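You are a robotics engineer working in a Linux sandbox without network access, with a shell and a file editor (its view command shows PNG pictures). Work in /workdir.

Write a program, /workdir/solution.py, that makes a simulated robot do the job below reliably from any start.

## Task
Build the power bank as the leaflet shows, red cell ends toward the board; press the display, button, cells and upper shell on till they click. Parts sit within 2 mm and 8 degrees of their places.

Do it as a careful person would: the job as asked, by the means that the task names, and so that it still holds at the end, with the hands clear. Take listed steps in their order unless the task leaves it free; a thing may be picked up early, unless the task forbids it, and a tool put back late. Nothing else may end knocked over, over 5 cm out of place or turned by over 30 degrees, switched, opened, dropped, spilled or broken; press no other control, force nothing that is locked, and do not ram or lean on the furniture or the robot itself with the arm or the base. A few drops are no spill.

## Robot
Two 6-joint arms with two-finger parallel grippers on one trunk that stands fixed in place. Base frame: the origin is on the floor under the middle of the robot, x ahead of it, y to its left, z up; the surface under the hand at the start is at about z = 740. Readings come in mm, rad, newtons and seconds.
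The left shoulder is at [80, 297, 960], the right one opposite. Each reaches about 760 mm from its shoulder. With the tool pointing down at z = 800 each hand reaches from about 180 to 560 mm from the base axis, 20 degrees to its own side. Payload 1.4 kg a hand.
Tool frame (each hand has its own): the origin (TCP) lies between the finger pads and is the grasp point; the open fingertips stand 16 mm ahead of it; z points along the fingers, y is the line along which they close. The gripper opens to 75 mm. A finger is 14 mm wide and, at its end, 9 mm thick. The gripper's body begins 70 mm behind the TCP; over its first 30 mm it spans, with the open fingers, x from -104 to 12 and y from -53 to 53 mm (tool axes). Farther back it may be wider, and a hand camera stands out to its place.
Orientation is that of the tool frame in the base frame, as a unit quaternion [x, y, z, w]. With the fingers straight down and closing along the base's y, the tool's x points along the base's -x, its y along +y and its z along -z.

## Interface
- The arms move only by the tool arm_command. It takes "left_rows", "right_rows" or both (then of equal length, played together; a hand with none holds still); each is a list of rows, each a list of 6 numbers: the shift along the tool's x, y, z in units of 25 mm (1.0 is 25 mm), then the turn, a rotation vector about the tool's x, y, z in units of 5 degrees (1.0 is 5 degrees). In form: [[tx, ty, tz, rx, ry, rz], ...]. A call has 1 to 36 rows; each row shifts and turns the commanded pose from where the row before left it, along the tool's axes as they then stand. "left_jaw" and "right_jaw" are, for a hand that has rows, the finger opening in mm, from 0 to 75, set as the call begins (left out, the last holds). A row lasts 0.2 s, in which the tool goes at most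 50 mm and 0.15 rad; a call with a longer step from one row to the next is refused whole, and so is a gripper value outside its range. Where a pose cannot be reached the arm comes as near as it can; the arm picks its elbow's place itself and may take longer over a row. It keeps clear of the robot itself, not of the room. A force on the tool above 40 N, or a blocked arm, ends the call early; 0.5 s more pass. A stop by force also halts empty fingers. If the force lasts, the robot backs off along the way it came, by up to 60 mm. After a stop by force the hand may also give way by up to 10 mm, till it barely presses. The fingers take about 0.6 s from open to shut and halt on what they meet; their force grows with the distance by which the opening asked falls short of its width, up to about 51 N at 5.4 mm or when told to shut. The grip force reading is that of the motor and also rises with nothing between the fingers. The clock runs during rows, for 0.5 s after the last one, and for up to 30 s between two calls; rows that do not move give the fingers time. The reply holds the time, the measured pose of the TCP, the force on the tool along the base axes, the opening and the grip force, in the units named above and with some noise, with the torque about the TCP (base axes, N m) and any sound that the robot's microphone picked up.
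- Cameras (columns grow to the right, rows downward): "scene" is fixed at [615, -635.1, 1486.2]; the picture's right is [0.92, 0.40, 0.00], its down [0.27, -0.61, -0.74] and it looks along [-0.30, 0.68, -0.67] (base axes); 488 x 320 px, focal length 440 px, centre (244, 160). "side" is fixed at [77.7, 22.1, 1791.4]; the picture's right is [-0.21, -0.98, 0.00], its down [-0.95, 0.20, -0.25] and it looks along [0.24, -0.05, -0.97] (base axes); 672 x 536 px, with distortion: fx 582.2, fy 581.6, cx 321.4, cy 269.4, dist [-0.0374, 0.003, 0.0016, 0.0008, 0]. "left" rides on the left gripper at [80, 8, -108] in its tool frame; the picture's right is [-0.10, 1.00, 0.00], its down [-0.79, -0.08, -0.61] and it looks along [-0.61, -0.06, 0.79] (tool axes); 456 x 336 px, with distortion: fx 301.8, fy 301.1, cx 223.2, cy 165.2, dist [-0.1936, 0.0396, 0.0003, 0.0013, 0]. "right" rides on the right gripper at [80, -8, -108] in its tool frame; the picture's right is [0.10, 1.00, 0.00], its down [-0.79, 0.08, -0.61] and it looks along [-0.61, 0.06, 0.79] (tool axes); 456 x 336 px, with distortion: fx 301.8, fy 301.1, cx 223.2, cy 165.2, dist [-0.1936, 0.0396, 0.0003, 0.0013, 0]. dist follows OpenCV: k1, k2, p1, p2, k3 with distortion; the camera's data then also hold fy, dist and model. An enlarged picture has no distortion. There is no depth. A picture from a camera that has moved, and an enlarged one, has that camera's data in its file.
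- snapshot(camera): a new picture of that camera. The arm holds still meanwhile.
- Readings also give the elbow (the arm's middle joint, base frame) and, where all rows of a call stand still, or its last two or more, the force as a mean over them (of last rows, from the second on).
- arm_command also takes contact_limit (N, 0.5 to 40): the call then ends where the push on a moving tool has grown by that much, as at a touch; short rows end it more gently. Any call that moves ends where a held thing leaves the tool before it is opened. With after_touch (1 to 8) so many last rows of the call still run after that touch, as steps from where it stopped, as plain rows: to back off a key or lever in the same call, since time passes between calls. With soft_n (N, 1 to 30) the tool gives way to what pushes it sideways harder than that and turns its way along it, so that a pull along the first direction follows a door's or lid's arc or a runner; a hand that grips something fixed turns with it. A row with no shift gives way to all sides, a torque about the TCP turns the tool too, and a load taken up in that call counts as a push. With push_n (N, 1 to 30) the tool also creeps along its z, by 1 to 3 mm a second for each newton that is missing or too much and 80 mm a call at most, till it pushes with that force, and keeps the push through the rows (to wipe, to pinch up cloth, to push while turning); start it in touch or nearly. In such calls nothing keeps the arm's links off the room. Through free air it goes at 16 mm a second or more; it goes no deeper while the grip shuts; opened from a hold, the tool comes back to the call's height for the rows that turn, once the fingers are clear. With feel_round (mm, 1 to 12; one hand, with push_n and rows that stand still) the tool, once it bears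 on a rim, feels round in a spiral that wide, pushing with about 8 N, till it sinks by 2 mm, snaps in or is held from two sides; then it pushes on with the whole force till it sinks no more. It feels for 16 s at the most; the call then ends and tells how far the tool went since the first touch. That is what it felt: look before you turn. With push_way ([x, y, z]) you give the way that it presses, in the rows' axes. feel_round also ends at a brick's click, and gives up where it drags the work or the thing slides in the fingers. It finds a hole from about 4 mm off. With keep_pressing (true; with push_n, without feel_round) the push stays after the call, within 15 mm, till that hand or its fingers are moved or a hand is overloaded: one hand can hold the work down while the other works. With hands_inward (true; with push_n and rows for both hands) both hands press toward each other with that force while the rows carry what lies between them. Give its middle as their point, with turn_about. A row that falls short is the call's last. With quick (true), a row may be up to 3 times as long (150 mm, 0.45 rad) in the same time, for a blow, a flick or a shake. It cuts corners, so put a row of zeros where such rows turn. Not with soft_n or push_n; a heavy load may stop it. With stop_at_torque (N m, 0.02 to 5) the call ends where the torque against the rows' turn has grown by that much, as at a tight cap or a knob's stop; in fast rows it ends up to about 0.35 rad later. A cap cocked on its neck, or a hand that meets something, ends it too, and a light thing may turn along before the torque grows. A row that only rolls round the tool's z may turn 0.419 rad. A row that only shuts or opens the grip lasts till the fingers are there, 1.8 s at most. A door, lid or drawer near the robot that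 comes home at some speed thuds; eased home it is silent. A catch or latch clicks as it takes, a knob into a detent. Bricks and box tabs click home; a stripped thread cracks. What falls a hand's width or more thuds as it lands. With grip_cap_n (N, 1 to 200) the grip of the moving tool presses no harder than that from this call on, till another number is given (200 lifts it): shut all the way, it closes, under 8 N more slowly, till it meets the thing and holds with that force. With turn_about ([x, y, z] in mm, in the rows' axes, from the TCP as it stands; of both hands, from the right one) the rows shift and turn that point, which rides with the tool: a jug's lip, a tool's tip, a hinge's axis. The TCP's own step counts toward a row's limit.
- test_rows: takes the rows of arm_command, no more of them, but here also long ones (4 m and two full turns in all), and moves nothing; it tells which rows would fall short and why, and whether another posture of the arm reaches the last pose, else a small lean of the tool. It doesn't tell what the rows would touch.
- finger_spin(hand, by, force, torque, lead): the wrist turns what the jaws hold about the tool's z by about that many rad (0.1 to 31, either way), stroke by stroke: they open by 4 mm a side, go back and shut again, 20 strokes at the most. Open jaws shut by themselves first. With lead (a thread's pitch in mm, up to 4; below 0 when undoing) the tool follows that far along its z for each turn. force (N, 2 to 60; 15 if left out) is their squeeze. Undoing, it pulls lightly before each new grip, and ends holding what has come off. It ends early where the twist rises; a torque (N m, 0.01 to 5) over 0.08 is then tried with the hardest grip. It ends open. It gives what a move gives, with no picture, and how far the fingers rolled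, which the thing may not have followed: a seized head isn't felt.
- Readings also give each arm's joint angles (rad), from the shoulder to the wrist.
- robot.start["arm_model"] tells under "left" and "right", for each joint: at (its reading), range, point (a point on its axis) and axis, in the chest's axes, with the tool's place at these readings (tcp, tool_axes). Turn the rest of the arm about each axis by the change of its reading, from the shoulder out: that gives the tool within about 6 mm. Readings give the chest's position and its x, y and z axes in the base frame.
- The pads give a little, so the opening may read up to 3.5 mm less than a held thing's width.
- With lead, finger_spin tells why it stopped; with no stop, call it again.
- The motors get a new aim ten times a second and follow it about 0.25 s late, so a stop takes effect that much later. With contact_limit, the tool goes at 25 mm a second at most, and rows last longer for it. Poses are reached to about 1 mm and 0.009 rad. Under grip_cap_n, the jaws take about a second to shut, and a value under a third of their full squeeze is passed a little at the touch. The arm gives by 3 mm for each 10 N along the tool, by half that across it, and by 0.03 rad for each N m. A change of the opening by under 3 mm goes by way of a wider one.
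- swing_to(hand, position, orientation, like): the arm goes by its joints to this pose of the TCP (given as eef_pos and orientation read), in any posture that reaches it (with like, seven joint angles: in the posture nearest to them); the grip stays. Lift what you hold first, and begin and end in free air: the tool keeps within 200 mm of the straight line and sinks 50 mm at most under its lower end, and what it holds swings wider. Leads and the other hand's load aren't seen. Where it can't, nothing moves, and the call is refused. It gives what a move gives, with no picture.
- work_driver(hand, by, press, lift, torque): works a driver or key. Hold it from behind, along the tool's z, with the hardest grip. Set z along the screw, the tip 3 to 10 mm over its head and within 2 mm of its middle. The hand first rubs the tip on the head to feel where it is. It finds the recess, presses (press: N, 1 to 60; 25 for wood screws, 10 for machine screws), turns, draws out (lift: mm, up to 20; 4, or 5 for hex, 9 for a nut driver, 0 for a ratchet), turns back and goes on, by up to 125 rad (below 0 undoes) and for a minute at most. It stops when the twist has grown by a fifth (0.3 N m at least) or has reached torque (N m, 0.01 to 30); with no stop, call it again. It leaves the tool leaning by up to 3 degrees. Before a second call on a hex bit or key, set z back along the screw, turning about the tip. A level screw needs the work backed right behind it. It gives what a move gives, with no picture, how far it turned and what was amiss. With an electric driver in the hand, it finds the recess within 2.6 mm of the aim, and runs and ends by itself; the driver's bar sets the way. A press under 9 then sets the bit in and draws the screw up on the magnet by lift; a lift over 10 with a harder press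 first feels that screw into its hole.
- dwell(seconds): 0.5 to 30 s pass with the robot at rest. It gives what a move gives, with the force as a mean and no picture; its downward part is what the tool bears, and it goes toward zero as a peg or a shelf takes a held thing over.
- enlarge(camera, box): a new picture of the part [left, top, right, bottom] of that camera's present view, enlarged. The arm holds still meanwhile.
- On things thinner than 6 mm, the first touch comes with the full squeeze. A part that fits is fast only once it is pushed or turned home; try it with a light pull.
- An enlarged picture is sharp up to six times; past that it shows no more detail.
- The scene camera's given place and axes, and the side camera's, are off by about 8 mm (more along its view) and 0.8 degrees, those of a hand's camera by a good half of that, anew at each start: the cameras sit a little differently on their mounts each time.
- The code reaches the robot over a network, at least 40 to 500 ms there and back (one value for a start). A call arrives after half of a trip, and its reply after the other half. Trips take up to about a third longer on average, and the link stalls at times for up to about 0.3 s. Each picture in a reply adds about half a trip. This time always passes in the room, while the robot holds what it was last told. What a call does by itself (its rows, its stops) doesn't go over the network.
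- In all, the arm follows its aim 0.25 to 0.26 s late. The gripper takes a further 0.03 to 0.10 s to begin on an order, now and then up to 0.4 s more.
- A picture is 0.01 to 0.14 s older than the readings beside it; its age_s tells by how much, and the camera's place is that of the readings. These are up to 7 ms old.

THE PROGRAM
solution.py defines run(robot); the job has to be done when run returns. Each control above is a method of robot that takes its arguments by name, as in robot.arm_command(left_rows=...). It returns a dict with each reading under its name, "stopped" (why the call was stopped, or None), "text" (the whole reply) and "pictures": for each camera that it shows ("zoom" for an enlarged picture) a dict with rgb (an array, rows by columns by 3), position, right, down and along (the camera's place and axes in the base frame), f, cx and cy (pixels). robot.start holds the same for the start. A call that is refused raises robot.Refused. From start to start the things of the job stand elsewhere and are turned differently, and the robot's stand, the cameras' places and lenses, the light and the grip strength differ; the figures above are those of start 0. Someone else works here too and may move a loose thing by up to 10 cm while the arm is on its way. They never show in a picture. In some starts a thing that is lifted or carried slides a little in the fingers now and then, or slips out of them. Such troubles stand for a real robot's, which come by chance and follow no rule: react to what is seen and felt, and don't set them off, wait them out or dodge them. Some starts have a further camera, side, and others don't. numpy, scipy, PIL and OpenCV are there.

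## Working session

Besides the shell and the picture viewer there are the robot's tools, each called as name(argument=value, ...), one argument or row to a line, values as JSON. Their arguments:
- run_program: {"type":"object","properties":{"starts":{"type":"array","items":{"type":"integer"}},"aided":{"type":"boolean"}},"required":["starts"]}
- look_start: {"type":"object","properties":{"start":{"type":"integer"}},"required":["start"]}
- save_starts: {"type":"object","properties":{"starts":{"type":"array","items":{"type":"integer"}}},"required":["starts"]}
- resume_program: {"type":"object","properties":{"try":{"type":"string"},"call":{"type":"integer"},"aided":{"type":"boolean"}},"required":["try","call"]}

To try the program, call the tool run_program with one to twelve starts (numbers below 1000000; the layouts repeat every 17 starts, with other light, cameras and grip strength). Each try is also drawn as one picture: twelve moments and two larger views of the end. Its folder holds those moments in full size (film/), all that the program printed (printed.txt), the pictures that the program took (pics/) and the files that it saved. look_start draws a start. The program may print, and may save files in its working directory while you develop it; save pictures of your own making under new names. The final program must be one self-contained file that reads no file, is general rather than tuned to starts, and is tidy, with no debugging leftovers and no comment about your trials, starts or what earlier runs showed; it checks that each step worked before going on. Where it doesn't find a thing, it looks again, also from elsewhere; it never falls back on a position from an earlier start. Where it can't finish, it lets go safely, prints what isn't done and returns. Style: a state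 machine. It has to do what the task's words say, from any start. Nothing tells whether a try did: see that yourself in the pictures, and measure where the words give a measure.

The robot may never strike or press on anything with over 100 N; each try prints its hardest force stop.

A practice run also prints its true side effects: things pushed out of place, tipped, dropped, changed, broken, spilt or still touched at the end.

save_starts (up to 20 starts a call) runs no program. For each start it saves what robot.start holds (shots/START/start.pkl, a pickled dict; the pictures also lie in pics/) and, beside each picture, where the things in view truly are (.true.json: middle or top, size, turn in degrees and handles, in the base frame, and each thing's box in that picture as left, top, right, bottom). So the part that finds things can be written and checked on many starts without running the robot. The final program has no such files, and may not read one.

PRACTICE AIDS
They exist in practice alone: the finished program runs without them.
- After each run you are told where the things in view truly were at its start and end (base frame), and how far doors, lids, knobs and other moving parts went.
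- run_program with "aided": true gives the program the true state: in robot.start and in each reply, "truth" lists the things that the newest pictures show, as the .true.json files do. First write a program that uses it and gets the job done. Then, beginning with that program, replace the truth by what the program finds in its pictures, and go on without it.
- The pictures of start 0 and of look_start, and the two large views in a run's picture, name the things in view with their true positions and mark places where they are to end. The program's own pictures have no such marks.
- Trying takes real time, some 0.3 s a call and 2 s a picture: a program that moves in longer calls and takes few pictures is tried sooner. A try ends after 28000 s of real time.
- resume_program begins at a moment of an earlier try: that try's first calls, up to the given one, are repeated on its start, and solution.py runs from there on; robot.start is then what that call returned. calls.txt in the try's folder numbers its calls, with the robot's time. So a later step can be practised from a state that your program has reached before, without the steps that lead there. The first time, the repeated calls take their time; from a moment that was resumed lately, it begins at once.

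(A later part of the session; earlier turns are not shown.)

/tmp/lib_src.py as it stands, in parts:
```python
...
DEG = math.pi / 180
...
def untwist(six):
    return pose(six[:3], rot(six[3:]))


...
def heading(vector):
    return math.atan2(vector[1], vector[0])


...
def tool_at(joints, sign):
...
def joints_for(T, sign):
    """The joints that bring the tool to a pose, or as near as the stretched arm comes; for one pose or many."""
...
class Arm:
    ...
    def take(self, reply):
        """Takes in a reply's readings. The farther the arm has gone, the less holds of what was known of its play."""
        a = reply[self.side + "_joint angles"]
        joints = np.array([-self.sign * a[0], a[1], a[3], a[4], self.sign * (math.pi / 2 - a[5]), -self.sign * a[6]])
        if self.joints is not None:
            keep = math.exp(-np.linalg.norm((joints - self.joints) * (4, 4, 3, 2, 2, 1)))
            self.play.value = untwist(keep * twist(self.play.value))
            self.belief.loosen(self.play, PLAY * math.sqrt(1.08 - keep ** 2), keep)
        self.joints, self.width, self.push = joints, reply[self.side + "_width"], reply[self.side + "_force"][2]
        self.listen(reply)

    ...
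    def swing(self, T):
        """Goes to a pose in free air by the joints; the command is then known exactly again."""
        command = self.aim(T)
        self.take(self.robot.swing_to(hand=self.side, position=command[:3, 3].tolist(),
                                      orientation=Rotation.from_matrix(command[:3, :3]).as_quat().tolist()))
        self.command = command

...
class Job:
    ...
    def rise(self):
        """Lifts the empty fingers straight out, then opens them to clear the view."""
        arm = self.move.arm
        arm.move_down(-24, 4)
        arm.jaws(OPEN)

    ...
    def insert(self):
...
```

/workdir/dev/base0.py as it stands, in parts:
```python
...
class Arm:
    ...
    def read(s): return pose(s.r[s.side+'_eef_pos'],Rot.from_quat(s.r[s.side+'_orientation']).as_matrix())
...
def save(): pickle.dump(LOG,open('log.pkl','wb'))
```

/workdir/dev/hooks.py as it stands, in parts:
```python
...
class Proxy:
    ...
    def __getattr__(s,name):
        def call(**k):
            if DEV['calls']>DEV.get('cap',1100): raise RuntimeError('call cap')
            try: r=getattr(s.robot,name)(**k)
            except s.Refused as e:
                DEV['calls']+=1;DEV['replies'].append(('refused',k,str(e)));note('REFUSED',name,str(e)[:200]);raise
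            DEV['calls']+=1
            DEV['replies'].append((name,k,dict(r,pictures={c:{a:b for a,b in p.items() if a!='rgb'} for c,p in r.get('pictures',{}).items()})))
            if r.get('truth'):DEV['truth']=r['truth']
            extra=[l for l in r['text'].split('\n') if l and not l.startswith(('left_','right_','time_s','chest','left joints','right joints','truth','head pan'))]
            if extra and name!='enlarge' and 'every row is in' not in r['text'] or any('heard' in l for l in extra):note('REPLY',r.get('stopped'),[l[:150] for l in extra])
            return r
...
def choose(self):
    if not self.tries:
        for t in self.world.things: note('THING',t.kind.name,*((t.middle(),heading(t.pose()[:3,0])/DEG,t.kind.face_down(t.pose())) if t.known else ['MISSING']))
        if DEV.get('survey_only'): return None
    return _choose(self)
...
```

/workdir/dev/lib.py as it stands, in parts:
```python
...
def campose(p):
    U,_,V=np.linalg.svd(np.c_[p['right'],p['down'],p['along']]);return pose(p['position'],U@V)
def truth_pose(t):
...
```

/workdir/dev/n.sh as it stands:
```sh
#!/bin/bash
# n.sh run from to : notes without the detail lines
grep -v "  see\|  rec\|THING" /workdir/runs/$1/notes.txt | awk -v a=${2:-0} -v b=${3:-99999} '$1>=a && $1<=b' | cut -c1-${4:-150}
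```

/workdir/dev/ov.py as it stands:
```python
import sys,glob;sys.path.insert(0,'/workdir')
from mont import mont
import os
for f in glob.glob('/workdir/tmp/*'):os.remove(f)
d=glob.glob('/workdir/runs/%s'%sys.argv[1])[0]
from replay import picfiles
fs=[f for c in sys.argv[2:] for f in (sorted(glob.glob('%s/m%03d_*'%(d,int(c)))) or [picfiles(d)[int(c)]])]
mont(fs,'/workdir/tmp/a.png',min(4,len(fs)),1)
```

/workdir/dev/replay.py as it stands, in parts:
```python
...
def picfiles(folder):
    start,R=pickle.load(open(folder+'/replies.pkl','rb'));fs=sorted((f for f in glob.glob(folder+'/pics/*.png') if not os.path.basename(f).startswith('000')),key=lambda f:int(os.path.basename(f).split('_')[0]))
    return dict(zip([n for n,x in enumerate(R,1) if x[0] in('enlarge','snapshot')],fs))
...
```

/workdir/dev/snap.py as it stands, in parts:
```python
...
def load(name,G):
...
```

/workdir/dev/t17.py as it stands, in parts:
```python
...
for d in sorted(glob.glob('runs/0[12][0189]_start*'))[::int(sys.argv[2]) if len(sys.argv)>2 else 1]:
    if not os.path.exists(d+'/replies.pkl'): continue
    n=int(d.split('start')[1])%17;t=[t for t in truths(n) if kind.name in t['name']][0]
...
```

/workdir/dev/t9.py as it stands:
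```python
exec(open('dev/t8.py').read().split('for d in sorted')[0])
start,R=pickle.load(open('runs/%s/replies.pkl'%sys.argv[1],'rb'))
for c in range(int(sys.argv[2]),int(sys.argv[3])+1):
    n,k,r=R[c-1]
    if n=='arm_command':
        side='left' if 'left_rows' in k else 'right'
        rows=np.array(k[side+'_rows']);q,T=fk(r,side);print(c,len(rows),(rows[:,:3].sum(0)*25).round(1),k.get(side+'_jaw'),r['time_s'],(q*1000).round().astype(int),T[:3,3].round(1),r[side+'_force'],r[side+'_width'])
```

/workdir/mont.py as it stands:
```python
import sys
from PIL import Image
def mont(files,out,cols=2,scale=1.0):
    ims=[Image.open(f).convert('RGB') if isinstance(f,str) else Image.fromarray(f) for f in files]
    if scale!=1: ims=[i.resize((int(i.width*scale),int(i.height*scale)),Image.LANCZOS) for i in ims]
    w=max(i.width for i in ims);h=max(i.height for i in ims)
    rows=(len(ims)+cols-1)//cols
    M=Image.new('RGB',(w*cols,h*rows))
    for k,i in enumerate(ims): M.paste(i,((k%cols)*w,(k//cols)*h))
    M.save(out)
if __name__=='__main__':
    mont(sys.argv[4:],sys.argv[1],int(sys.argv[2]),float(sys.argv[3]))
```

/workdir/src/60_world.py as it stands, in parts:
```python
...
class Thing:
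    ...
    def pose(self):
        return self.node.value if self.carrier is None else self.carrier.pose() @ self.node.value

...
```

```bash
cd /workdir && dev/n.sh 023_start81 540 590 150; grep "THING cell" runs/023_start81/notes.txt; grep "THING cell" runs/023_start83/notes.txt; grep -c "rec cell" runs/023_start83/notes.txt; grep "thud" runs/023_start83/notes.txt; python3 dev/t9.py 023_start81 546 580
```

```text
542 at grip [-0.5 -1.9 -0.9 | 0.0 -0.1 0.1]
543 width 64.10
545 in hand [0.1, -1.1, 0.2] [0.0, 0.2, -0.1] 
549 in hand [-0.0, -1.1, 0.7] [0.1, 0.2, 0.0] 
560 set aside [-3.4 4.2 -0.0 | -0.0 0.0 -0.3]
560 MOVE cell right 1 True 2.00
563 UNSEEN cell 0.05 6 [8.7 -6.9 -0.4 | -0.0 -0.1 6.1]
563 MOVE cell right 1 True 2.10
566 UNSEEN cell 0.04 4 [1.3 -6.7 -0.2 | -0.0 -0.0 6.0]
566 MOVE cell left 0 False 6.00
571 UNSEEN cell 0.00 0 [-0.0 -0.0 -0.0 | -0.0 0.0 -0.0]
572 MOVE cell right 99 False 69.01
576 REPLY None ['heard: thud, thud, thud, thud']
577 UNSEEN cell 0.00 0 [-0.0 -0.0 -0.0 | -0.0 0.0 -0.0]
313
250 REPLY None ['heard: thud, thud']
547 36 [-160.1  117.   -26.9] None 1214.0 [ 935  829 1410  960  143 -866] [344.6 -10.2 801.9] [-4.5, -8.7, -0.2] 64.1
548 5 [-32.3  -2.9   0. ] None 1215.6 [ 1012   885  1333   983   176 -1014] [338.   20.2 798. ] [-2.2, -4.1, 1.1] 64.1
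550 28 [-6.   0.9 25.7] None 1222.4 [ 1019   942  1354   915   187 -1023] [336.8  20.2 769.4] [-5.9, -8.8, 1.1] 64.1
551 8 [-1.5  0.2  7.3] None 1224.6 [ 1019   955  1363   892   187 -1023] [336.6  19.8 761.7] [-2.7, -5.3, 0.2] 64.1
552 5 [-0.3  0.1  1.7] None 1226.4 [ 1021   955  1360   892   187 -1023] [336.5  21.3 762.3] [-0.6, -2.7, 0.4] 64.1
553 5 [-0.4  0.1  2.2] None 1228.0 [ 1021   956  1358   887   188 -1021] [337.4  22.5 762.1] [1.1, 1.1, 0.8] 64.1
554 5 [-0.4  0.1  2. ] None 1229.6 [ 1018   958  1358   888   188 -1023] [338.1  21.2 761.4] [-2.2, -3.4, 1.1] 64.1
555 5 [-0.3  0.1  1.4] None 1231.2 [ 1019   958  1358   885   188 -1021] [338.1  22.  761.3] [0.0, 0.0, 2.8] 64.1
556 5 [-0.3  0.1  1.4] None 1232.8 [ 1019   958  1358   885   188 -1021] [338.1  22.  761.3] [1.0, 0.4, 4.3] 64.1
557 1 [0. 0. 0.] 75.0 1233.8 [ 1021   958  1360   876   188 -1021] [338.2  23.8 760.6] [-0.1, -0.3, 2.9] 75.0
558 10 [  4.5  -1.3 -23.4] None 1236.5 [ 1018   939  1347   929   188 -1023] [337.2  19.6 772.6] [5.4, 8.2, -2.0] 75.0
559 1 [0. 0. 0.] 75.0 1237.3 [ 1018   939  1347   930   188 -1023] [337.   19.4 772.6] [0.9, 3.3, 0.3] 75.0
562 29 [  0.5   5.  -36.2] 54.4 1247.3 [ 806  864 1297  949  -16  316] [341.4  16.8 803.7] [2.4, 2.4, -3.1] 63.6
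565 17 [ -3.1  12.8 -26. ] 54.4 1254.7 [ 730  634 1590  878  -18 1780] [346.7  18.4 832.5] [3.3, 3.3, -1.5] 63.6
568 27 [-219.1 -140.9 -370. ] None 1264.2 [  63 -506 1665 1101    9   80] [ 309.4 -282.3 1157.2] [1.1, 1.5, -3.0] 63.6
570 20 [ 175.2 -194.   326.4] 54.4 1268.9 [ -675   618  1471  1031    30 -1342] [350.7   6.  866.8] [-3.9, 3.7, -0.5] 54.7
574 19 [-169.6  190.2 -331.4] None 1280.1 [ -42 -494 1679 1114  -14 -127] [ 309.2  286.3 1147.6] [0.5, -0.7, -1.7] 54.7
576 27 [188.5 -54.1 345.6] 75.0 1286.3 [  26  337 2407  749 -328  649] [ 205.7 -217.4  809.4] [0.3, 0.3, 2.8] 74.8
580 27 [-171.1   61.3 -361.3] None 1293.4 [  51 -496 1644 1103    2   80] [ 311.9 -284.  1162.1] [-0.6, 0.3, -3.3] 74.8
```

```bash
cd /workdir/dev && python3 ov.py 023_start81 549 560 563 566 571 577 578 && dev=1; ../dev/n.sh 023_start83 235 262 150; python3 s.py 023_start83 150 300 | cut -c1-180
```

```text
235 in hand [0.7, -0.1, 3.2] [0.2, 0.3, 0.0] 
242 set aside [-4.4 16.0 -0.0 | 0.0 -0.0 -0.1]
242 MOVE board left 0 True 2.59
247 align 0 3.26 [2.5 2.2 -3.6 | 0.1 -0.1 -0.1]
249 align 1 2.99 [0.2 -2.7 6.0 | 0.9 -0.0 -0.3]
250 REPLY None ['heard: thud, thud']
251 align 2 4.93 [-1.7 4.6 5.9 | -0.3 -0.1 0.0]
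253 align 3 1.45 [0.4 1.3 0.6 | -0.4 -0.1 -0.2]
256 at grip [-0.0 -3.7 0.2 | -0.2 -0.3 0.1]
257 width 13.30
259 in hand [1.9, -0.0, 0.3] [-0.0, 0.4, 0.1] 2.97
== 023_start83 Not done, as the cell was not found. Still to be fitted: cell, upper shell.
a2 g(-1,-1,1) ?con ?con ?con ?con aside 
172 cont L0 2: 
178 cont L0 2: a2 g(1,-0,-1) a6 D-3(-0.5,-0.5) I=0.41 
212 boar L14~ 8: a3 g(-1,1,0) aside 
242 boar L0 3: a2 <None ['heard: thud, thud']> a2 g(-0,-4,0) a2 D0(-0.3,-1.4) I=0.62 
272 disp L11~ 6: ?dis 
284 disp L10~ 6: a2 g(-1,-2,2)
```

View /workdir/tmp/a.png

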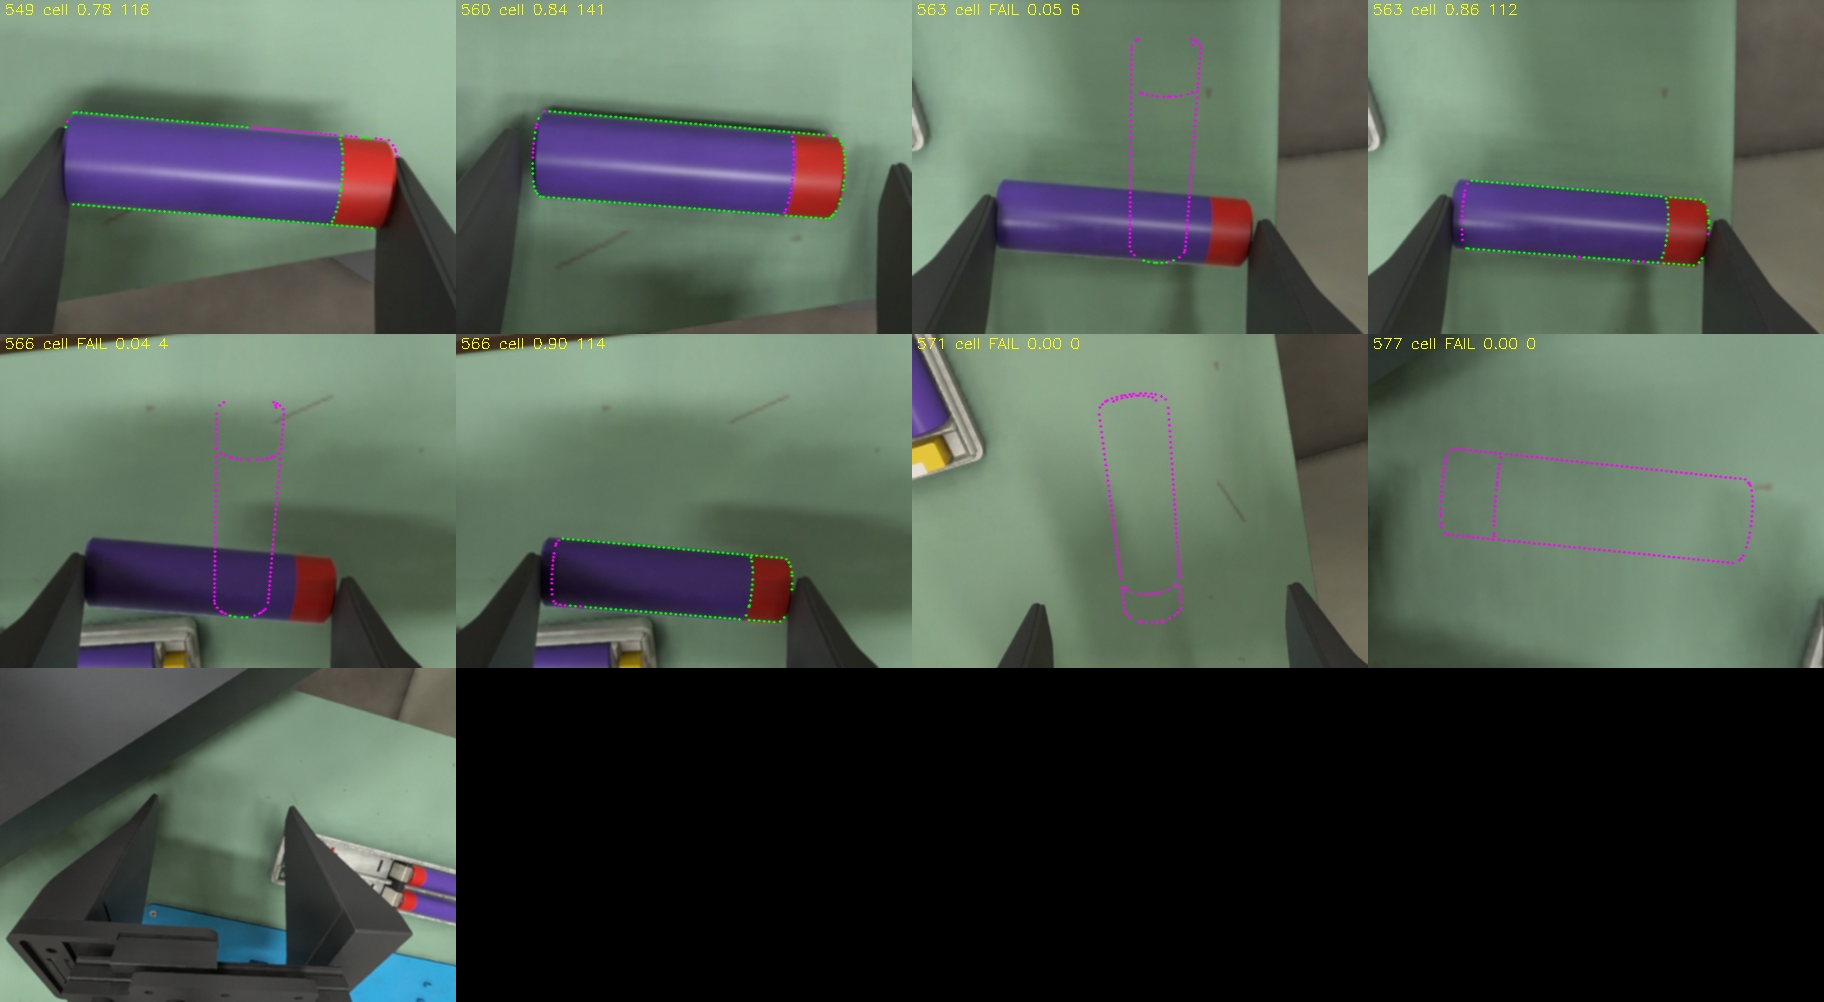

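```bash
cd /workdir && sed -i "s/    if not self.tries:/    if not DEV.get('listed') and self.room.drawn and not self.missing():\n        DEV['listed']=True/" dev/hooks.py && python3 dev/t9.py 023_start83 226 252 | cut -c1-170; grep "rec cell True" runs/023_start83/notes.txt | head -8 | cut -c1-100; rm -f tmp/*; python3 - <<'E'
import sys;sys.path.insert(0,'/workdir/dev');sys.path.insert(0,'/workdir')
from mont import mont
import glob
print(sorted(glob.glob('/workdir/runs/023_start83/film/*')))
mont(sorted(glob.glob('/workdir/runs/023_start83/film/*'))[:6],'/workdir/tmp/a.png',3,1)
E
```

```text
226 5 [ 1.4 -0.2  1.3] None 382.2 [-314 1264  791  592  679  976] [609.2  41.7 767.9] [-2.1, 0.3, 0.7] 22.6
227 5 [ 1.1 -0.2  1. ] None 383.8 [-312 1265  789  592  683  976] [609.7  42.2 768.2] [4.9, -0.7, 0.8] 22.6
228 5 [ 1.2 -0.2  1.1] None 385.4 [-312 1267  789  592  683  976] [609.4  42.3 767. ] [-7.6, 2.5, 2.9] 22.6
229 1 [0. 0. 0.] 0.0 386.9 [-311 1269  785  595  686  976] [609.4  42.4 767.2] [-18.6, 5.2, 2.3] 13.2
230 10 [-21.6   3.1 -20.1] None 389.5 [-312 1248  775  648  686  974] [604.7  43.3 778.2] [-7.6, 2.7, -0.4] 13.2
233 36 [132.1  58.  -87. ] None 400.7 [-379  588 1813  517 -497 -873] [450.7 197.8 802.7] [7.2, -1.8, -1.9] 13.2
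234 9 [ 2.6 54.7 17.4] None 403.1 [ -394   492  2093   384  -778 -1314] [418.4 244.6 795.4] [2.9, -1.6, -0.9] 13.2
236 28 [17.5  0.5 16.3] None 409.8 [ -393   548  2122   284  -778 -1314] [418.9 244.7 773.8] [3.2, -2.3, -1.8] 13.2
237 9 [ 7.8 -0.1  7.6] None 413.0 [ -396   586  2126   248  -780 -1314] [417.9 244.3 761.7] [-0.9, -0.6, -0.3] 13.2
238 5 [1. 0. 1.] None 414.7 [ -394   588  2126   243  -780 -1314] [418.7 244.8 761.2] [-3.1, 1.1, 0.8] 13.2
239 1 [0. 0. 0.] 26.2 416.5 [ -393   588  2129   227  -780 -1314] [420.8 244.3 761.1] [2.8, -3.0, 0.6] 26.2
240 10 [-16.8  -0.1 -16.3] None 419.1 [ -394   532  2117   309  -780 -1316] [418.6 244.8 779.6] [-1.6, 1.4, -0.6] 26.2
241 1 [0. 0. 0.] 75.0 420.2 [ -394   532  2121   305  -780 -1316] [417.9 245.1 778.9] [1.8, -1.6, -0.9] 74.9
244 11 [-21.7  -0.1  -9.8] 50.0 426.2 [  -35   574  1813   691   -10 -1014] [425.4 251.5 802.7] [-2.9, -0.1, 0.7] 50.0
246 28 [-1.6  4.1 33. ] None 433.5 [  -24   639  1843   618     2 -1000] [420.2 254.  774.1] [-4.1, 0.0, 2.4] 50.0
248 28 [-3.3 -2.2  4.4] None 440.9 [ -17  670 1834  585   11 -997] [426. 255. 765.] [1.1, 0.0, 2.3] 50.0
250 28 [-1.1  1.2 -3. ] None 447.7 [ -10  667 1841  600    0 -984] [420.  259.8 764.5] [-1.8, 0.9, 0.3] 50.0
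252 28 [ 0.6 -4.9 -5.2] None 454.2 [ -19  660 1826  623    0 -998] [422.  256.1 770. ] [2.6, 0.1, -0.7] 50.0
13   rec cell True 0.89 0.89 101 1.00 [419.6, 167.2, 747.3] [-0.0, -0.0, -1.0]
14   rec cell True 0.89 0.92 99 1.00 [415.9, 256.3, 746.2] [-0.0, -0.0, -1.0]
17   rec cell True 0.89 0.90 63 0.93 [583.8, 400.9, 749.7] [-0.0, -0.0, -1.0]
53   rec cell True 0.88 0.83 81 1.00 [499.1, -94.4, 749.1] [-0.0, -0.0, -1.0]
414   rec cell True 0.94 0.97 93 0.94 [429.5, 184.0, 746.5] [-0.0, -0.0, -1.0]
417   rec cell True 0.95 0.93 99 1.00 [428.7, 184.3, 746.4] [-0.0, -0.0, -1.0]
464   rec cell True 0.93 0.95 100 1.00 [536.9, 447.2, 741.9] [-0.0, -0.0, -1.0]
484   rec cell True 0.94 0.98 111 1.00 [400.2, 64.2, 749.4] [-0.0, -0.0, -1.0]
['/workdir/runs/023_start83/film/00_0s.png', '/workdir/runs/023_start83/film/01_45s.png', '/workdir/runs/023_start83/film/02_94s.png', '/workdir/runs/023_start83/film/03_170s.png', '/workdir/runs/023_start83/film/04_276s.png', '/workdir/runs/023_start83/film/05_454s.png', '/workdir/runs/023_start83/film/06_635s.png', '/workdir/runs/023_start83/film/07_828s.png', '/workdir/runs/023_start83/film/08_1031s.png', '/workdir/runs/023_start83/film/09_1272s.png', '/workdir/runs/023_start83/film/10_1566s.png', '/workdir/runs/023_start83/film/11_1852s.png']
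```

```bash
cd /workdir && cat dev/snap.py | head -40; grep "cell" runs/023_start83/notes.txt | awk '$1<260' | cut -c1-110 | head -30; python3 dev/snap.py 023_start83 233 | tail -1
```

```text
"""snap.py RUN [upto]: replays a run and pickles the state (room, things, arms) to /workdir/snaps/RUN_upto.pkl; load(name) rebuilds a Job in the present source."""
import sys,pickle,os,types
sys.path.insert(0,'/workdir/dev')
import numpy as np
def save(run,upto=None):
    from replay import replay
    G=replay('/workdir/runs/'+run,upto);job=G['DEV']['job'];w=job.world
    S=dict(run=run,room={k:getattr(job.room,k) for k in('bench','ground','inside')},nodes=[n.value for n in w.belief.nodes],cov=w.belief.cov,
           things=[(t.known,None if t.carrier is None else 'shell' if t.carrier is w.shell else t.carrier.side) for t in w.things],
           seated={k:w.things.index(t) for k,t in w.seated.items()},arms=[dict(joints=a.joints,command=a.command,trim=a.trim,balance=a.balance,width=a.width) for a in w.arms],
           start=job.robot.start)
    os.makedirs('/workdir/snaps',exist_ok=True);pickle.dump(S,open('/workdir/snaps/%s_%s.pkl'%(run,upto or 'end'),'wb'))
def load(name,G):
    S=pickle.load(open('/workdir/snaps/%s.pkl'%name,'rb'))
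    job=G['Job'](types.SimpleNamespace(start=S['start'],Refused=Exception));w=job.world
    for k,v in S['room'].items(): setattr(job.room,k,v)
    job.room.drawn=True
    for n,v in zip(w.belief.nodes,S['nodes']): n.value=v
    w.belief.cov=S['cov']
    for t,(known,c) in zip(w.things,S['things']): t.known=known;t.carrier={None:None,'shell':w.shell,'left':w.arms[0],'right':w.arms[1]}[c]
    for k,i in S['seated'].items(): w.seated[k]=w.things[i]
    for a,d in zip(w.arms,S['arms']): a.__dict__.update(d)
    return job
if __name__=='__main__': save(sys.argv[1],int(sys.argv[2]) if len(sys.argv)>2 else None)
12   rec cell False 0.01 0.37 41 1.00 [325.5, 8.6, 749.2] [-0.0, -0.0, -1.0]
13   rec cell True 0.89 0.89 101 1.00 [419.6, 167.2, 747.3] [-0.0, -0.0, -1.0]
13   see cell 0.89 101 [1.3 -1.2 -1.9 | 5.7 1.8 -1.0]
14   rec cell True 0.89 0.92 99 1.00 [415.9, 256.3, 746.2] [-0.0, -0.0, -1.0]
14   see cell 0.92 99 [2.4 0.6 -2.9 | -3.3 -1.2 -0.4]
15   rec cell False 0.57 0.71 5 0.02 [438.3, -114.2, 749.0] [-0.0, -0.0, -1.0]
16   rec cell False 0.24 0.75 15 0.12 [484.6, -117.1, 748.4] [-0.0, -0.0, -1.0]
17   rec cell True 0.89 0.90 63 0.93 [583.8, 400.9, 749.7] [-0.0, -0.0, -1.0]
17   see cell 0.90 63 [0.7 -0.7 0.5 | -0.0 0.0 -0.7]
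31   see cell 0.83 102 [1.6 0.9 -1.6 | -0.2 -0.0 0.1]
33   rec cell False 0.19 0.34 30 0.89 [315.3, -143.8, 748.1] [-0.0, -0.0, -1.0]
34   rec cell False 0.44 0.20 3 0.10 [536.7, -322.9, 748.8] [-0.0, -0.0, -1.0]
35   rec cell False 0.21 0.11 2 0.14 [534.4, -321.0, 749.6] [-0.0, -0.0, -1.0]
36   rec cell False 0.13 0.38 35 1.00 [325.4, 9.8, 749.0] [-0.0, -0.0, -1.0]
37   rec cell False 0.08 0.38 36 1.00 [325.7, 14.2, 748.6] [-0.0, -0.0, -1.0]
38   rec cell False 0.54 0.15 2 0.08 [520.5, -317.8, 749.8] [-0.0, -0.0, -1.0]
39   rec cell False 0.13 0.17 3 0.14 [537.7, -320.6, 750.0] [-0.0, -0.0, -1.0]
51   see cell 0.79 107 [-0.2 -0.1 -0.3 | -0.0 -0.0 0.2]
52   see cell 0.92 106 [3.3 -5.1 -4.3 | -0.2 -0.7 0.2]
53   rec cell True 0.88 0.83 81 1.00 [499.1, -94.4, 749.1] [-0.0, -0.0, -1.0]
53   see cell 0.83 81 [0.3 0.3 -0.1 | -0.6 0.5 -0.2]
67   see cell 0.86 113 [0.3 -0.1 -0.1 | -0.0 -0.2 0.0]
79   see cell 0.85 88 [1.3 0.5 -0.5 | -0.3 -1.0 0.7]
85   see cell 0.93 96 [2.0 8.6 -3.0 | 0.5 0.5 -0.2]
86   see cell 0.86 96 [-1.1 -0.9 0.4 | -0.0 0.0 -0.2]
91   see cell 0.78 109 [-0.2 -0.4 0.1 | 0.0 0.0 -0.1]
diverged at 171 arm_command enlarge
```

```bash
cd /workdir/dev && python3 - <<'E'
import sys,glob,os
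sys.path.insert(0,'/workdir')
from mont import mont
from replay import picfiles
for f in glob.glob('/workdir/tmp/*'):os.remove(f)
d='/workdir/runs/023_start83';p=picfiles(d)
mont([p[c] for c in (235,242,245,249)]+[d+'/film/04_276s.png',d+'/film/05_454s.png'],'/workdir/tmp/a.png',3,1)
E
python3 - <<'E'
exec(open('/workdir/dev/lib.py').read())
L=pickle.load(open('/workdir/runs/023_start83/log.pkl','rb'))
for c in (91,235,245):
    e=[e for e in L if e['call']==c][0];print(c,[(t[0][:3],t[1][:2,3].round().tolist(),round(heading(t[1][:3,0])/DEG)) for t in e['things'] if t and t[0][:3] in('cel','boa','upp')])
E
```

```text
91 [('upp', [412.0, 420.0], 118), ('boa', [611.0, 43.0], -80), ('cel', [410.0, 186.0], 74), ('cel', [399.0, 275.0], 40), ('cel', [549.0, 430.0], -97), ('cel', [507.0, -85.0], -13)]
235 [('upp', [405.0, 428.0], 119), ('boa', [420.0, 252.0], 60), ('cel', [407.0, 193.0], 74), ('cel', [395.0, 283.0], 41), ('cel', [542.0, 438.0], -97), ('cel', [505.0, -76.0], -13)]
245 [('upp', [405.0, 428.0], 119), ('boa', [420.0, 252.0], 60), ('cel', [407.0, 193.0], 74), ('cel', [395.0, 283.0], 41), ('cel', [542.0, 438.0], -97), ('cel', [505.0, -76.0], -13)]
```

View /workdir/tmp/a.png

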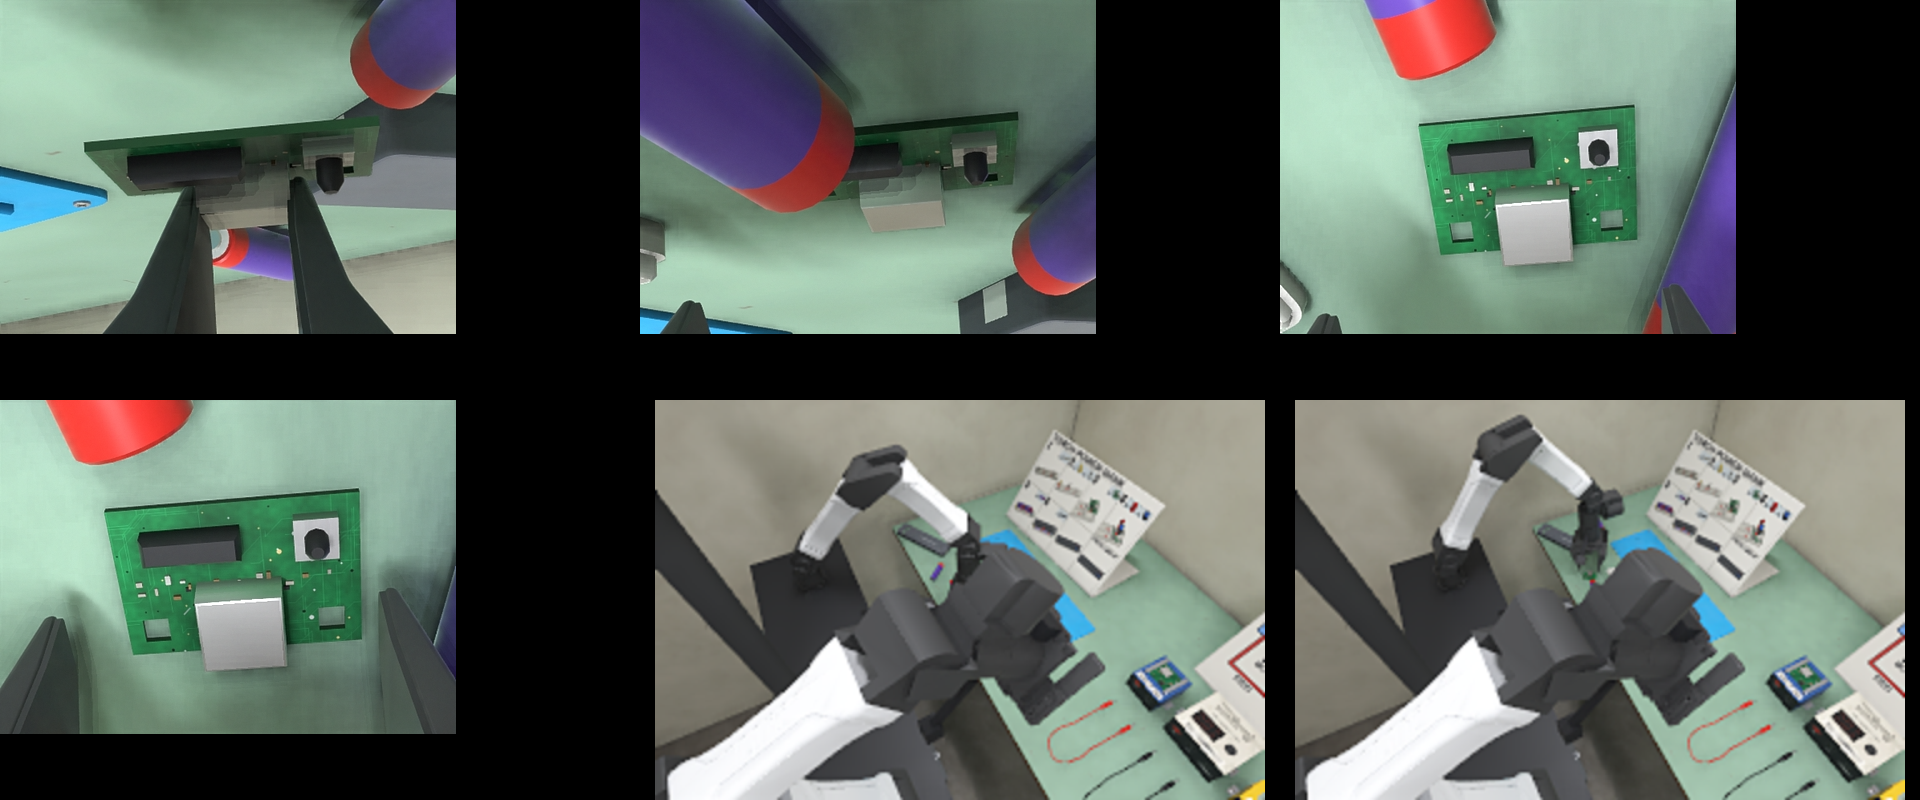

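```bash
cd /workdir && python3 dev/s.py 023_start75 | cut -c1-190 | tail -n +2; python3 dev/s.py 023_start72 480 700| cut -c1-200 | tail -n +2
```

```text
127 torc L11 7: a2 g(-2,3,2) a6 D0(-2.4,-2.8) I=0.40 
164 cont L0 2: a2 g(2,-0,-1) a3 D-2(0.9,0.5) I=0.53 
193 boar L0~ 6: a1 g(-3,1,0) aside 
216 boar L1 2: a1 g(1,2,1) a5 D-0(0.0,-0.9) I=0.74 
249 disp R2 5: a3 g(-1,-0,2) a1 ?dis ?dis ?dis ?dis ?dis aside 
289 disp L1 2: a3 g(-1,1,-1) ?low ?dis ?dis aside 
333 disp L1 2: a3 g(-1,-2,1) a2 D-1(0.8,-1.3) P-1 I=0.60 a2 ! F0 I=0.99 
379 butt R0 2: a1 g(1,1,0) a2 ! D-2(0.9,-3.1) P-2 I=0.87 
407 cell R0 2: a2 g(0,-1,2) a6 D-2(0.5,0.1) I=1.82 a4 ! F-0 I=1.58 
453 cell R0 4: a2 g(-2,1,-0) a8 D1(1.4,-2.3) I=1.75 a3 ! F0 I=1.97 
507 cell L5~ 6: a3 g(3,-2,0) aside 
535 cell R1 2: a2 g(-1,0,1) a5 D1(0.5,-1.1) I=1.13 a7 ! F-0 I=0.78 
583 cell L48~ 10: a8 g(-7,3,-7) 
610 cell Lr~ 9: a5 g(-6,3,-2) 
629 cell L48~ 14: <stopped in row 5 (left hand): the force on the tool passed i> <None ['stops so far: 1, the hardest at 40 N']> <None ['stops so far: 1, the hardest at 40 N']> 
635 cell Lr~ 16: <None ['stops so far: 1, the hardest at 40 N']> <None ['stops so far: 1, the hardest at 40 N']> a1 <None ['stops so far: 1, the hardest at 40 N']> a1 <stopped in row 25 (lef
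645 cell L48~ 12: <None ['stops so far: 2, the hardest at 40 N']> ?cel <None ['stops so far: 2, the hardest at 40 N']> <None ['stops so far: 2, the hardest at 40 N']> <None ['stops so far: 2
667 cell Lr~ 16: <None ['stops so far: 2, the hardest at 40 N']> ?cel <None ['stops so far: 2, the hardest at 40 N']> <None ['stops so far: 2, the hardest at 40 N']> <None ['stops so far: 2,
a1 g(0,2,1) a2 D-0(-0.6,0.1) I=1.03 a3 ! F1 I=0.89 
512 cell R59~ 8: a2 g(2,-1,2) aside 
538 cell R1 2: a2 g(-2,-1,1) a6 D0(0.0,-1.4) I=2.86 a1 ! F-0 I=0.91 
580 cell Lr~ 18: <stopped in row 29 (left hand): the arm was blocked; the comm> <None ['left hand out of reach, approached as far as the arm> <None ['stops so far: 1']> 
586 cell Lr~ 19: <None ['stops so far: 1']> ?cel <None ['stops so far: 1']> <None ['stops so far: 1']> <None ['stops so far: 1']> 
603 cell Lr~ 18: <None ['stops so far: 1']> <None ['stops so far: 1']> <None ['stops so far: 1']> a1 <None ['stops so far: 1']> ?cel 
612 cell L0 inf: <None ['stops so far: 1']>
```

```bash
cd /workdir && sed -i "s/'truth','head pan'))/'truth','head pan','stops so far'))/" dev/hooks.py; grep -v "stops so far" runs/023_start75/notes.txt | grep -v "  rec\|  see" | awk '$1>=583 && $1<=640' | cut -c1-110; python3 dev/t9.py 023_start75 600 644 | cut -c1-150; echo; python3 dev/t9.py 023_start72 580 611 | cut -c1-150
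```

```text
583 INSPECT cell 0.78 [-1.0 -0.2 -2.3 | 0.0 -0.2 -0.3] True
583 MOVE cell left 48 False 10.01
590 align 0 4.51 [4.4 -4.4 3.2 | -0.1 0.4 -0.3]
592 align 1 2.01 [-2.2 -1.9 -3.3 | 0.1 -0.1 0.5]
594 align 2 2.80 [-1.7 -1.0 -5.4 | 0.1 0.0 -0.0]
596 align 3 12.78 [20.5 -8.0 7.4 | 1.1 2.1 -1.1]
598 align 4 15.55 [18.9 -8.9 2.4 | 2.5 2.7 -1.3]
600 align 5 8.13 [19.4 -2.5 9.1 | 0.5 1.7 -0.8]
602 align 6 5.84 [9.4 -4.7 5.1 | 0.7 1.1 -0.6]
604 align 7 2.15 [-2.0 -1.2 -4.5 | 0.1 -0.1 0.3]
607 at grip [-7.4 2.8 -6.8 | -0.4 -0.8 0.6]
607 width 27.50
610 MOVE cell left r False 9.40
615 align 0 7.27 [-5.4 6.2 -0.6 | -0.2 -0.4 0.2]
617 align 1 6.35 [-9.1 4.0 -2.9 | -0.3 -0.4 0.1]
619 align 2 2.54 [4.2 -0.9 1.2 | 0.1 0.4 -0.2]
621 align 3 2.65 [-4.3 2.2 -2.8 | -0.3 -0.3 0.3]
623 align 4 0.10 [-0.1 -0.1 -0.1 | -0.1 0.1 -0.0]
626 at grip [-6.5 3.3 -2.4 | -0.6 -0.7 0.5]
626 width 27.70
629 MOVE cell left 48 False 13.63
635 MOVE cell left r False 16.07
640 align 0 43.12 [23.3 36.9 0.0 | -9.7 1.6 3.7]
601 28 [-12.5   0.3  -5.3] None 1498.9 [-166 1419  457  574  442  482] [693.6 140.5 779.1] [16.1, -2.2, -3.0] 54.7
603 28 [-6.3  4.1 -2.4] None 1505.9 [-164 1412  419  592  445  487] [699.4 140.5 795.7] [10.4, -1.4, -1.9] 54.7
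605 1 [0. 0. 0.] 27.4 1507.8 [-164 1412  433  586  445  487] [697.8 140.8 791.2] [6.9, -1.5, -0.9] 27.5
606 13 [16.  -0.  15.5] None 1511.2 [-164 1433  457  529  445  487] [700.3 140.4 775.9] [-13.1, 1.9, 1.7] 27.5
607 7 [ 4.9 -0.1  4.6] None 1513.4 [-162 1433  457  517  445  487] [703.  141.3 777.4] [-14.5, 2.4, 2.1] 27.5
608 1 [0. 0. 0.] 36.5 1514.5 [-162 1445  447  513  445  487] [703.8 141.1 774. ] [8.3, -1.5, -0.5] 36.8
609 10 [-16.1  -0.  -15.7] None 1517.3 [-162 1395  483  555  445  487] [696.5 142.3 787. ] [-0.4, -0.6, -1.2] 36.8
610 1 [0. 0. 0.] 75.0 1518.7 [-162 1386  457  557  445  487] [703.1 141.3 802.3] [-10.8, 1.5, 1.4] 74.2
612 5 [-19.4   3.7 -39.4] 55.01351288879869 1526.1 [-159 1342  443  682  412  487] [689.7 150.7 818.9] [3.5, -1.0, -4.0] 54.6
614 28 [22.7  4.5 25.3] None 1533.7 [-148 1367  489  604  412  492] [694.1 157.4 795.3] [16.8, -2.2, -3.6] 54.6
616 28 [ 4.1 -5.   1.8] None 1540.8 [-154 1304  614  543  407  489] [688.2 155.1 795.6] [-9.4, 0.9, -0.7] 54.6
618 28 [ 8.1 -2.8  3.9] None 1547.8 [-154 1269  723  483  407  489] [680.1 156.4 784.4] [-7.2, 0.9, -0.6] 54.6
620 28 [-3.2  1.4  1. ] None 1554.8 [-154 1269  698  494  407  492] [684.2 155.9 792.2] [-5.2, 0.2, 0.4] 54.6
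622 28 [0.5 0.3 2.4] None 1561.9 [-155 1269  716  483  407  487] [681.7 155.4 786.9] [-13.8, 1.8, 0.1] 54.6
624 1 [0. 0. 0.] 28.013512888798687 1564.5 [-154 1267  716  485  407  489] [681.8 156.1 787.9] [-6.9, 0.9, -0.7] 27.7
625 13 [14.8 -0.3 15.4] None 1567.8 [-154 1297  719  443  407  487] [684.3 155.7 773.2] [11.6, -1.0, -1.3] 27.7
626 7 [ 4.4 -0.2  4.4] None 1570.2 [-154 1304  717  429  407  489] [686.4 155.4 771.3] [-20.9, 2.3, 3.8] 27.7
627 1 [0. 0. 0.] 36.7 1572.2 [-155 1302  712  431  407  487] [687.4 154.5 774.1] [-3.4, 1.2, -0.9] 36.6
628 10 [-17.1   0.8 -16.7] None 1575.0 [-154 1285  723  471  407  487] [679.7 156.4 775.9] [-1.8, -0.4, 0.3] 36.6
629 1 [0. 0. 0.] 75.0 1576.2 [-154 1281  723  475  407  487] [679.6 156.4 777.9] [-4.7, 0.3, -0.8] 74.5
631 7 [-38.8  -0.9 -13.2] 54.4 1580.0 [-159 1306  515  597  437  485] [695.9 145.6 825.9] [-13.9, 2.4, -0.3] 54.7
633 30 [ 61.4 -12.5  39. ] None 1582.6 [-154 1396  511  667  461  518] [668.1 150.5 765. ] [9.4, -0.9, -0.1] 54.7
634 5 [-39.2  -3.6 -45.3] None 1584.3 [-155 1356  346  871  461  520] [665.9 150.3 827. ] [-9.8, 0.4, 0.7] 54.7
637 20 [-59.6 -40.4  15.3] 75.0 1594.6 [-330 1192  696  555 -424 -539] [679.9 138.2 834.1] [-10.9, 4.1, 0.7] 74.5
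639 30 [97.7 34.  51.8] None 1602.4 [-363 1450  387  874 -660 -789] [648.1 159.3 768.3] [2.7, -2.9, 8.3] 74.6
641 28 [ 18.5 -15.5  19.5] None 1609.6 [-344 1456  379  836 -518 -764] [654.9 146.2 761.6] [-4.7, 1.2, 15.4] 74.0
643 28 [26.5  4.4 23.2] None 1615.9 [-367 1480  330  843 -616 -747] [658.  146.9 768.6] [0.0, -0.2, 1.1] 74.6
644 5 [-41.5   3.3 -43.2] None 1617.4 [-365 1520  272  948 -598 -747] [640.7 151.9 755.4] [-0.8, -0.4, -2.1] 74.4

582 24 [  17.2 -284.2 -415.8] None 1384.1 [  73 -459 1597 1182    5   49] [ 305.5 -280.8 1158. ] [1.1, 0.2, -3.4] 74.7
584 29 [ -83.8 -181.2  561.6] 75.0 1391.4 [-347 1487  253  597   86  103] [693.6  60.5 801.9] [0.5, -0.3, -1.2] 74.7
585 5 [-41.8   0.9 -40. ] None 1392.9 [-347 1400  269  623   86  103] [697.3  59.2 849.1] [0.8, -0.4, -0.8] 74.7
588 9 [-20.1 -24.6   1.4] 75.0 1402.2 [-408 1227  796  272  -56    0] [674.8  44.4 803.9] [-17.2, 7.8, 1.6] 74.7
593 28 [  62.3  218.1 -543.3] None 1411.2 [ -28 -487 1660 1208  -68   -9] [ 292.8  304.4 1139.3] [-0.2, -0.6, -3.6] 74.7
595 19 [181.8 137.8 247.2] 75.0 1415.9 [ 719  197 1752 1134 -358 1761] [252.6  -0.2 970.4] [0.6, -1.0, 1.5] 74.7
601 15 [-180.2    2.9   55.7] 75.0 1423.4 [ 545  490 1501  864  138  517] [423.2 -81.4 905.1] [-4.9, -2.2, -0.7] 74.7
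605 17 [ -30.2 -177.6 -302. ] None 1435.5 [  80 -463 1614 1166   14   58] [ 307.1 -280.  1155.4] [0.8, 1.1, -2.7] 74.7
607 29 [ -66.4 -229.3  542.6] 75.0 1442.3 [-400 1265  677  360  -61   -7] [681.9  47.8 813.5] [8.1, -2.2, 1.7] 74.7
609 28 [16.8 -0.4 31.6] None 1449.4 [-405 1450  497  363  -68    0] [689.1  42.7 763.4] [-5.3, 3.8, -1.0] 74.7
611 28 [24.7 -3.1  7.6] None 1456.3 [-403 1466  478  398  -47   -2] [683.1  42.8 755.2] [11.9, -4.8, 0.2] 74.9
```

```bash
cd /workdir
cat > dev/t18.py <<'E'
"""command minus reading at the end of each settle"""
exec(open('/workdir/dev/lib.py').read())
def qof(r,side):
    a=r[side+'_joint angles'];s=1 if side=='left' else -1
    return np.array([-s*a[0],a[1],a[3],a[4],s*(math.pi/2-a[5]),-s*a[6]])
def calls(d):
    start,R=pickle.load(open(d+'/replies.pkl','rb'));cmd={}
    for c,(n,k,r) in enumerate(R,1):
        if n=='swing_to': cmd[k['hand']]=pose(k['position'],Rotation.from_quat(k['orientation']).as_matrix())
        if n=='arm_command':
            side='left' if 'left_rows' in k else 'right'
            if cmd.get(side) is None: continue
            for row in k[side+'_rows']: cmd[side]=cmd[side]@untwist(np.array(row)*np.repeat([25,5*DEG],3))
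            if r['stopped'] or 'out of reach' in r['text']: cmd[side]=None;continue
            yield c,side,len(k[side+'_rows']),cmd[side],qof(r,side),r
if __name__=='__main__':
    D=[]
    for i,d in enumerate(sorted(glob.glob('/workdir/runs/02[13]_start*'))):
        for c,side,n,cmd,q,r in calls(d):
            if n==28:
                s=1 if side=='left' else -1;T=tool_at(q,s);e=cmd[:3,3]-T[:3,3];rad=np.array([math.cos(q[0]),math.sin(q[0]),0])
                D.append([i*2+(s>0),*q,*(joints_for(cmd,s)-q),e@rad,e@np.cross(Z,rad),e[2],T[2,3]])
    D=np.array(D);D=D[D[:,-1]<830];np.save('/tmp/D.npy',D);np.set_printoptions(linewidth=200,suppress=True)
    for a,b in zip((.2,.6,.8,1,1.2,1.5,1.8,2.1,2.4),(.6,.8,1,1.2,1.5,1.8,2.1,2.4,3)):
        m=(D[:,3]>a)&(D[:,3]<=b);x=np.c_[D[m,8:11]*1000,D[m,13:16]]
        print(a,m.sum(),'mean',np.median(x,0).round(0),'sd',x.std(0).round(0))
E
python3 dev/t18.py
```

```text
0.2 22 mean [-9.  9. -3. -0.  2.  2.] sd [28. 44. 28.  6.  3. 16.]
0.6 83 mean [-6.  6. -6.  1.  1.  1.] sd [25. 46. 27.  3.  2.  6.]
0.8 158 mean [-12.  18. -12.  -0.   0.   0.] sd [25. 45. 26.  3.  2.  4.]
1 189 mean [ -4.  12. -12.   0.   0.  -1.] sd [17. 30. 17.  3.  2.  3.]
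1.2 249 mean [-3.  6. -6.  1.  1. -0.] sd [14. 23. 14.  3.  2.  3.]
1.5 236 mean [-0.  3. -5.  1.  1. -0.] sd [18. 17. 16.  3.  7.  6.]
1.8 228 mean [ 0.  3. -8.  1.  1. -0.] sd [15. 13. 14.  3.  3.  4.]
2.1 143 mean [-3.  4. -8.  1.  0.  0.] sd [18. 12. 19.  3.  3.  5.]
2.4 41 mean [-5.  3. -7.  1. -0.  0.] sd [18. 10. 20.  2.  2.  4.]
```

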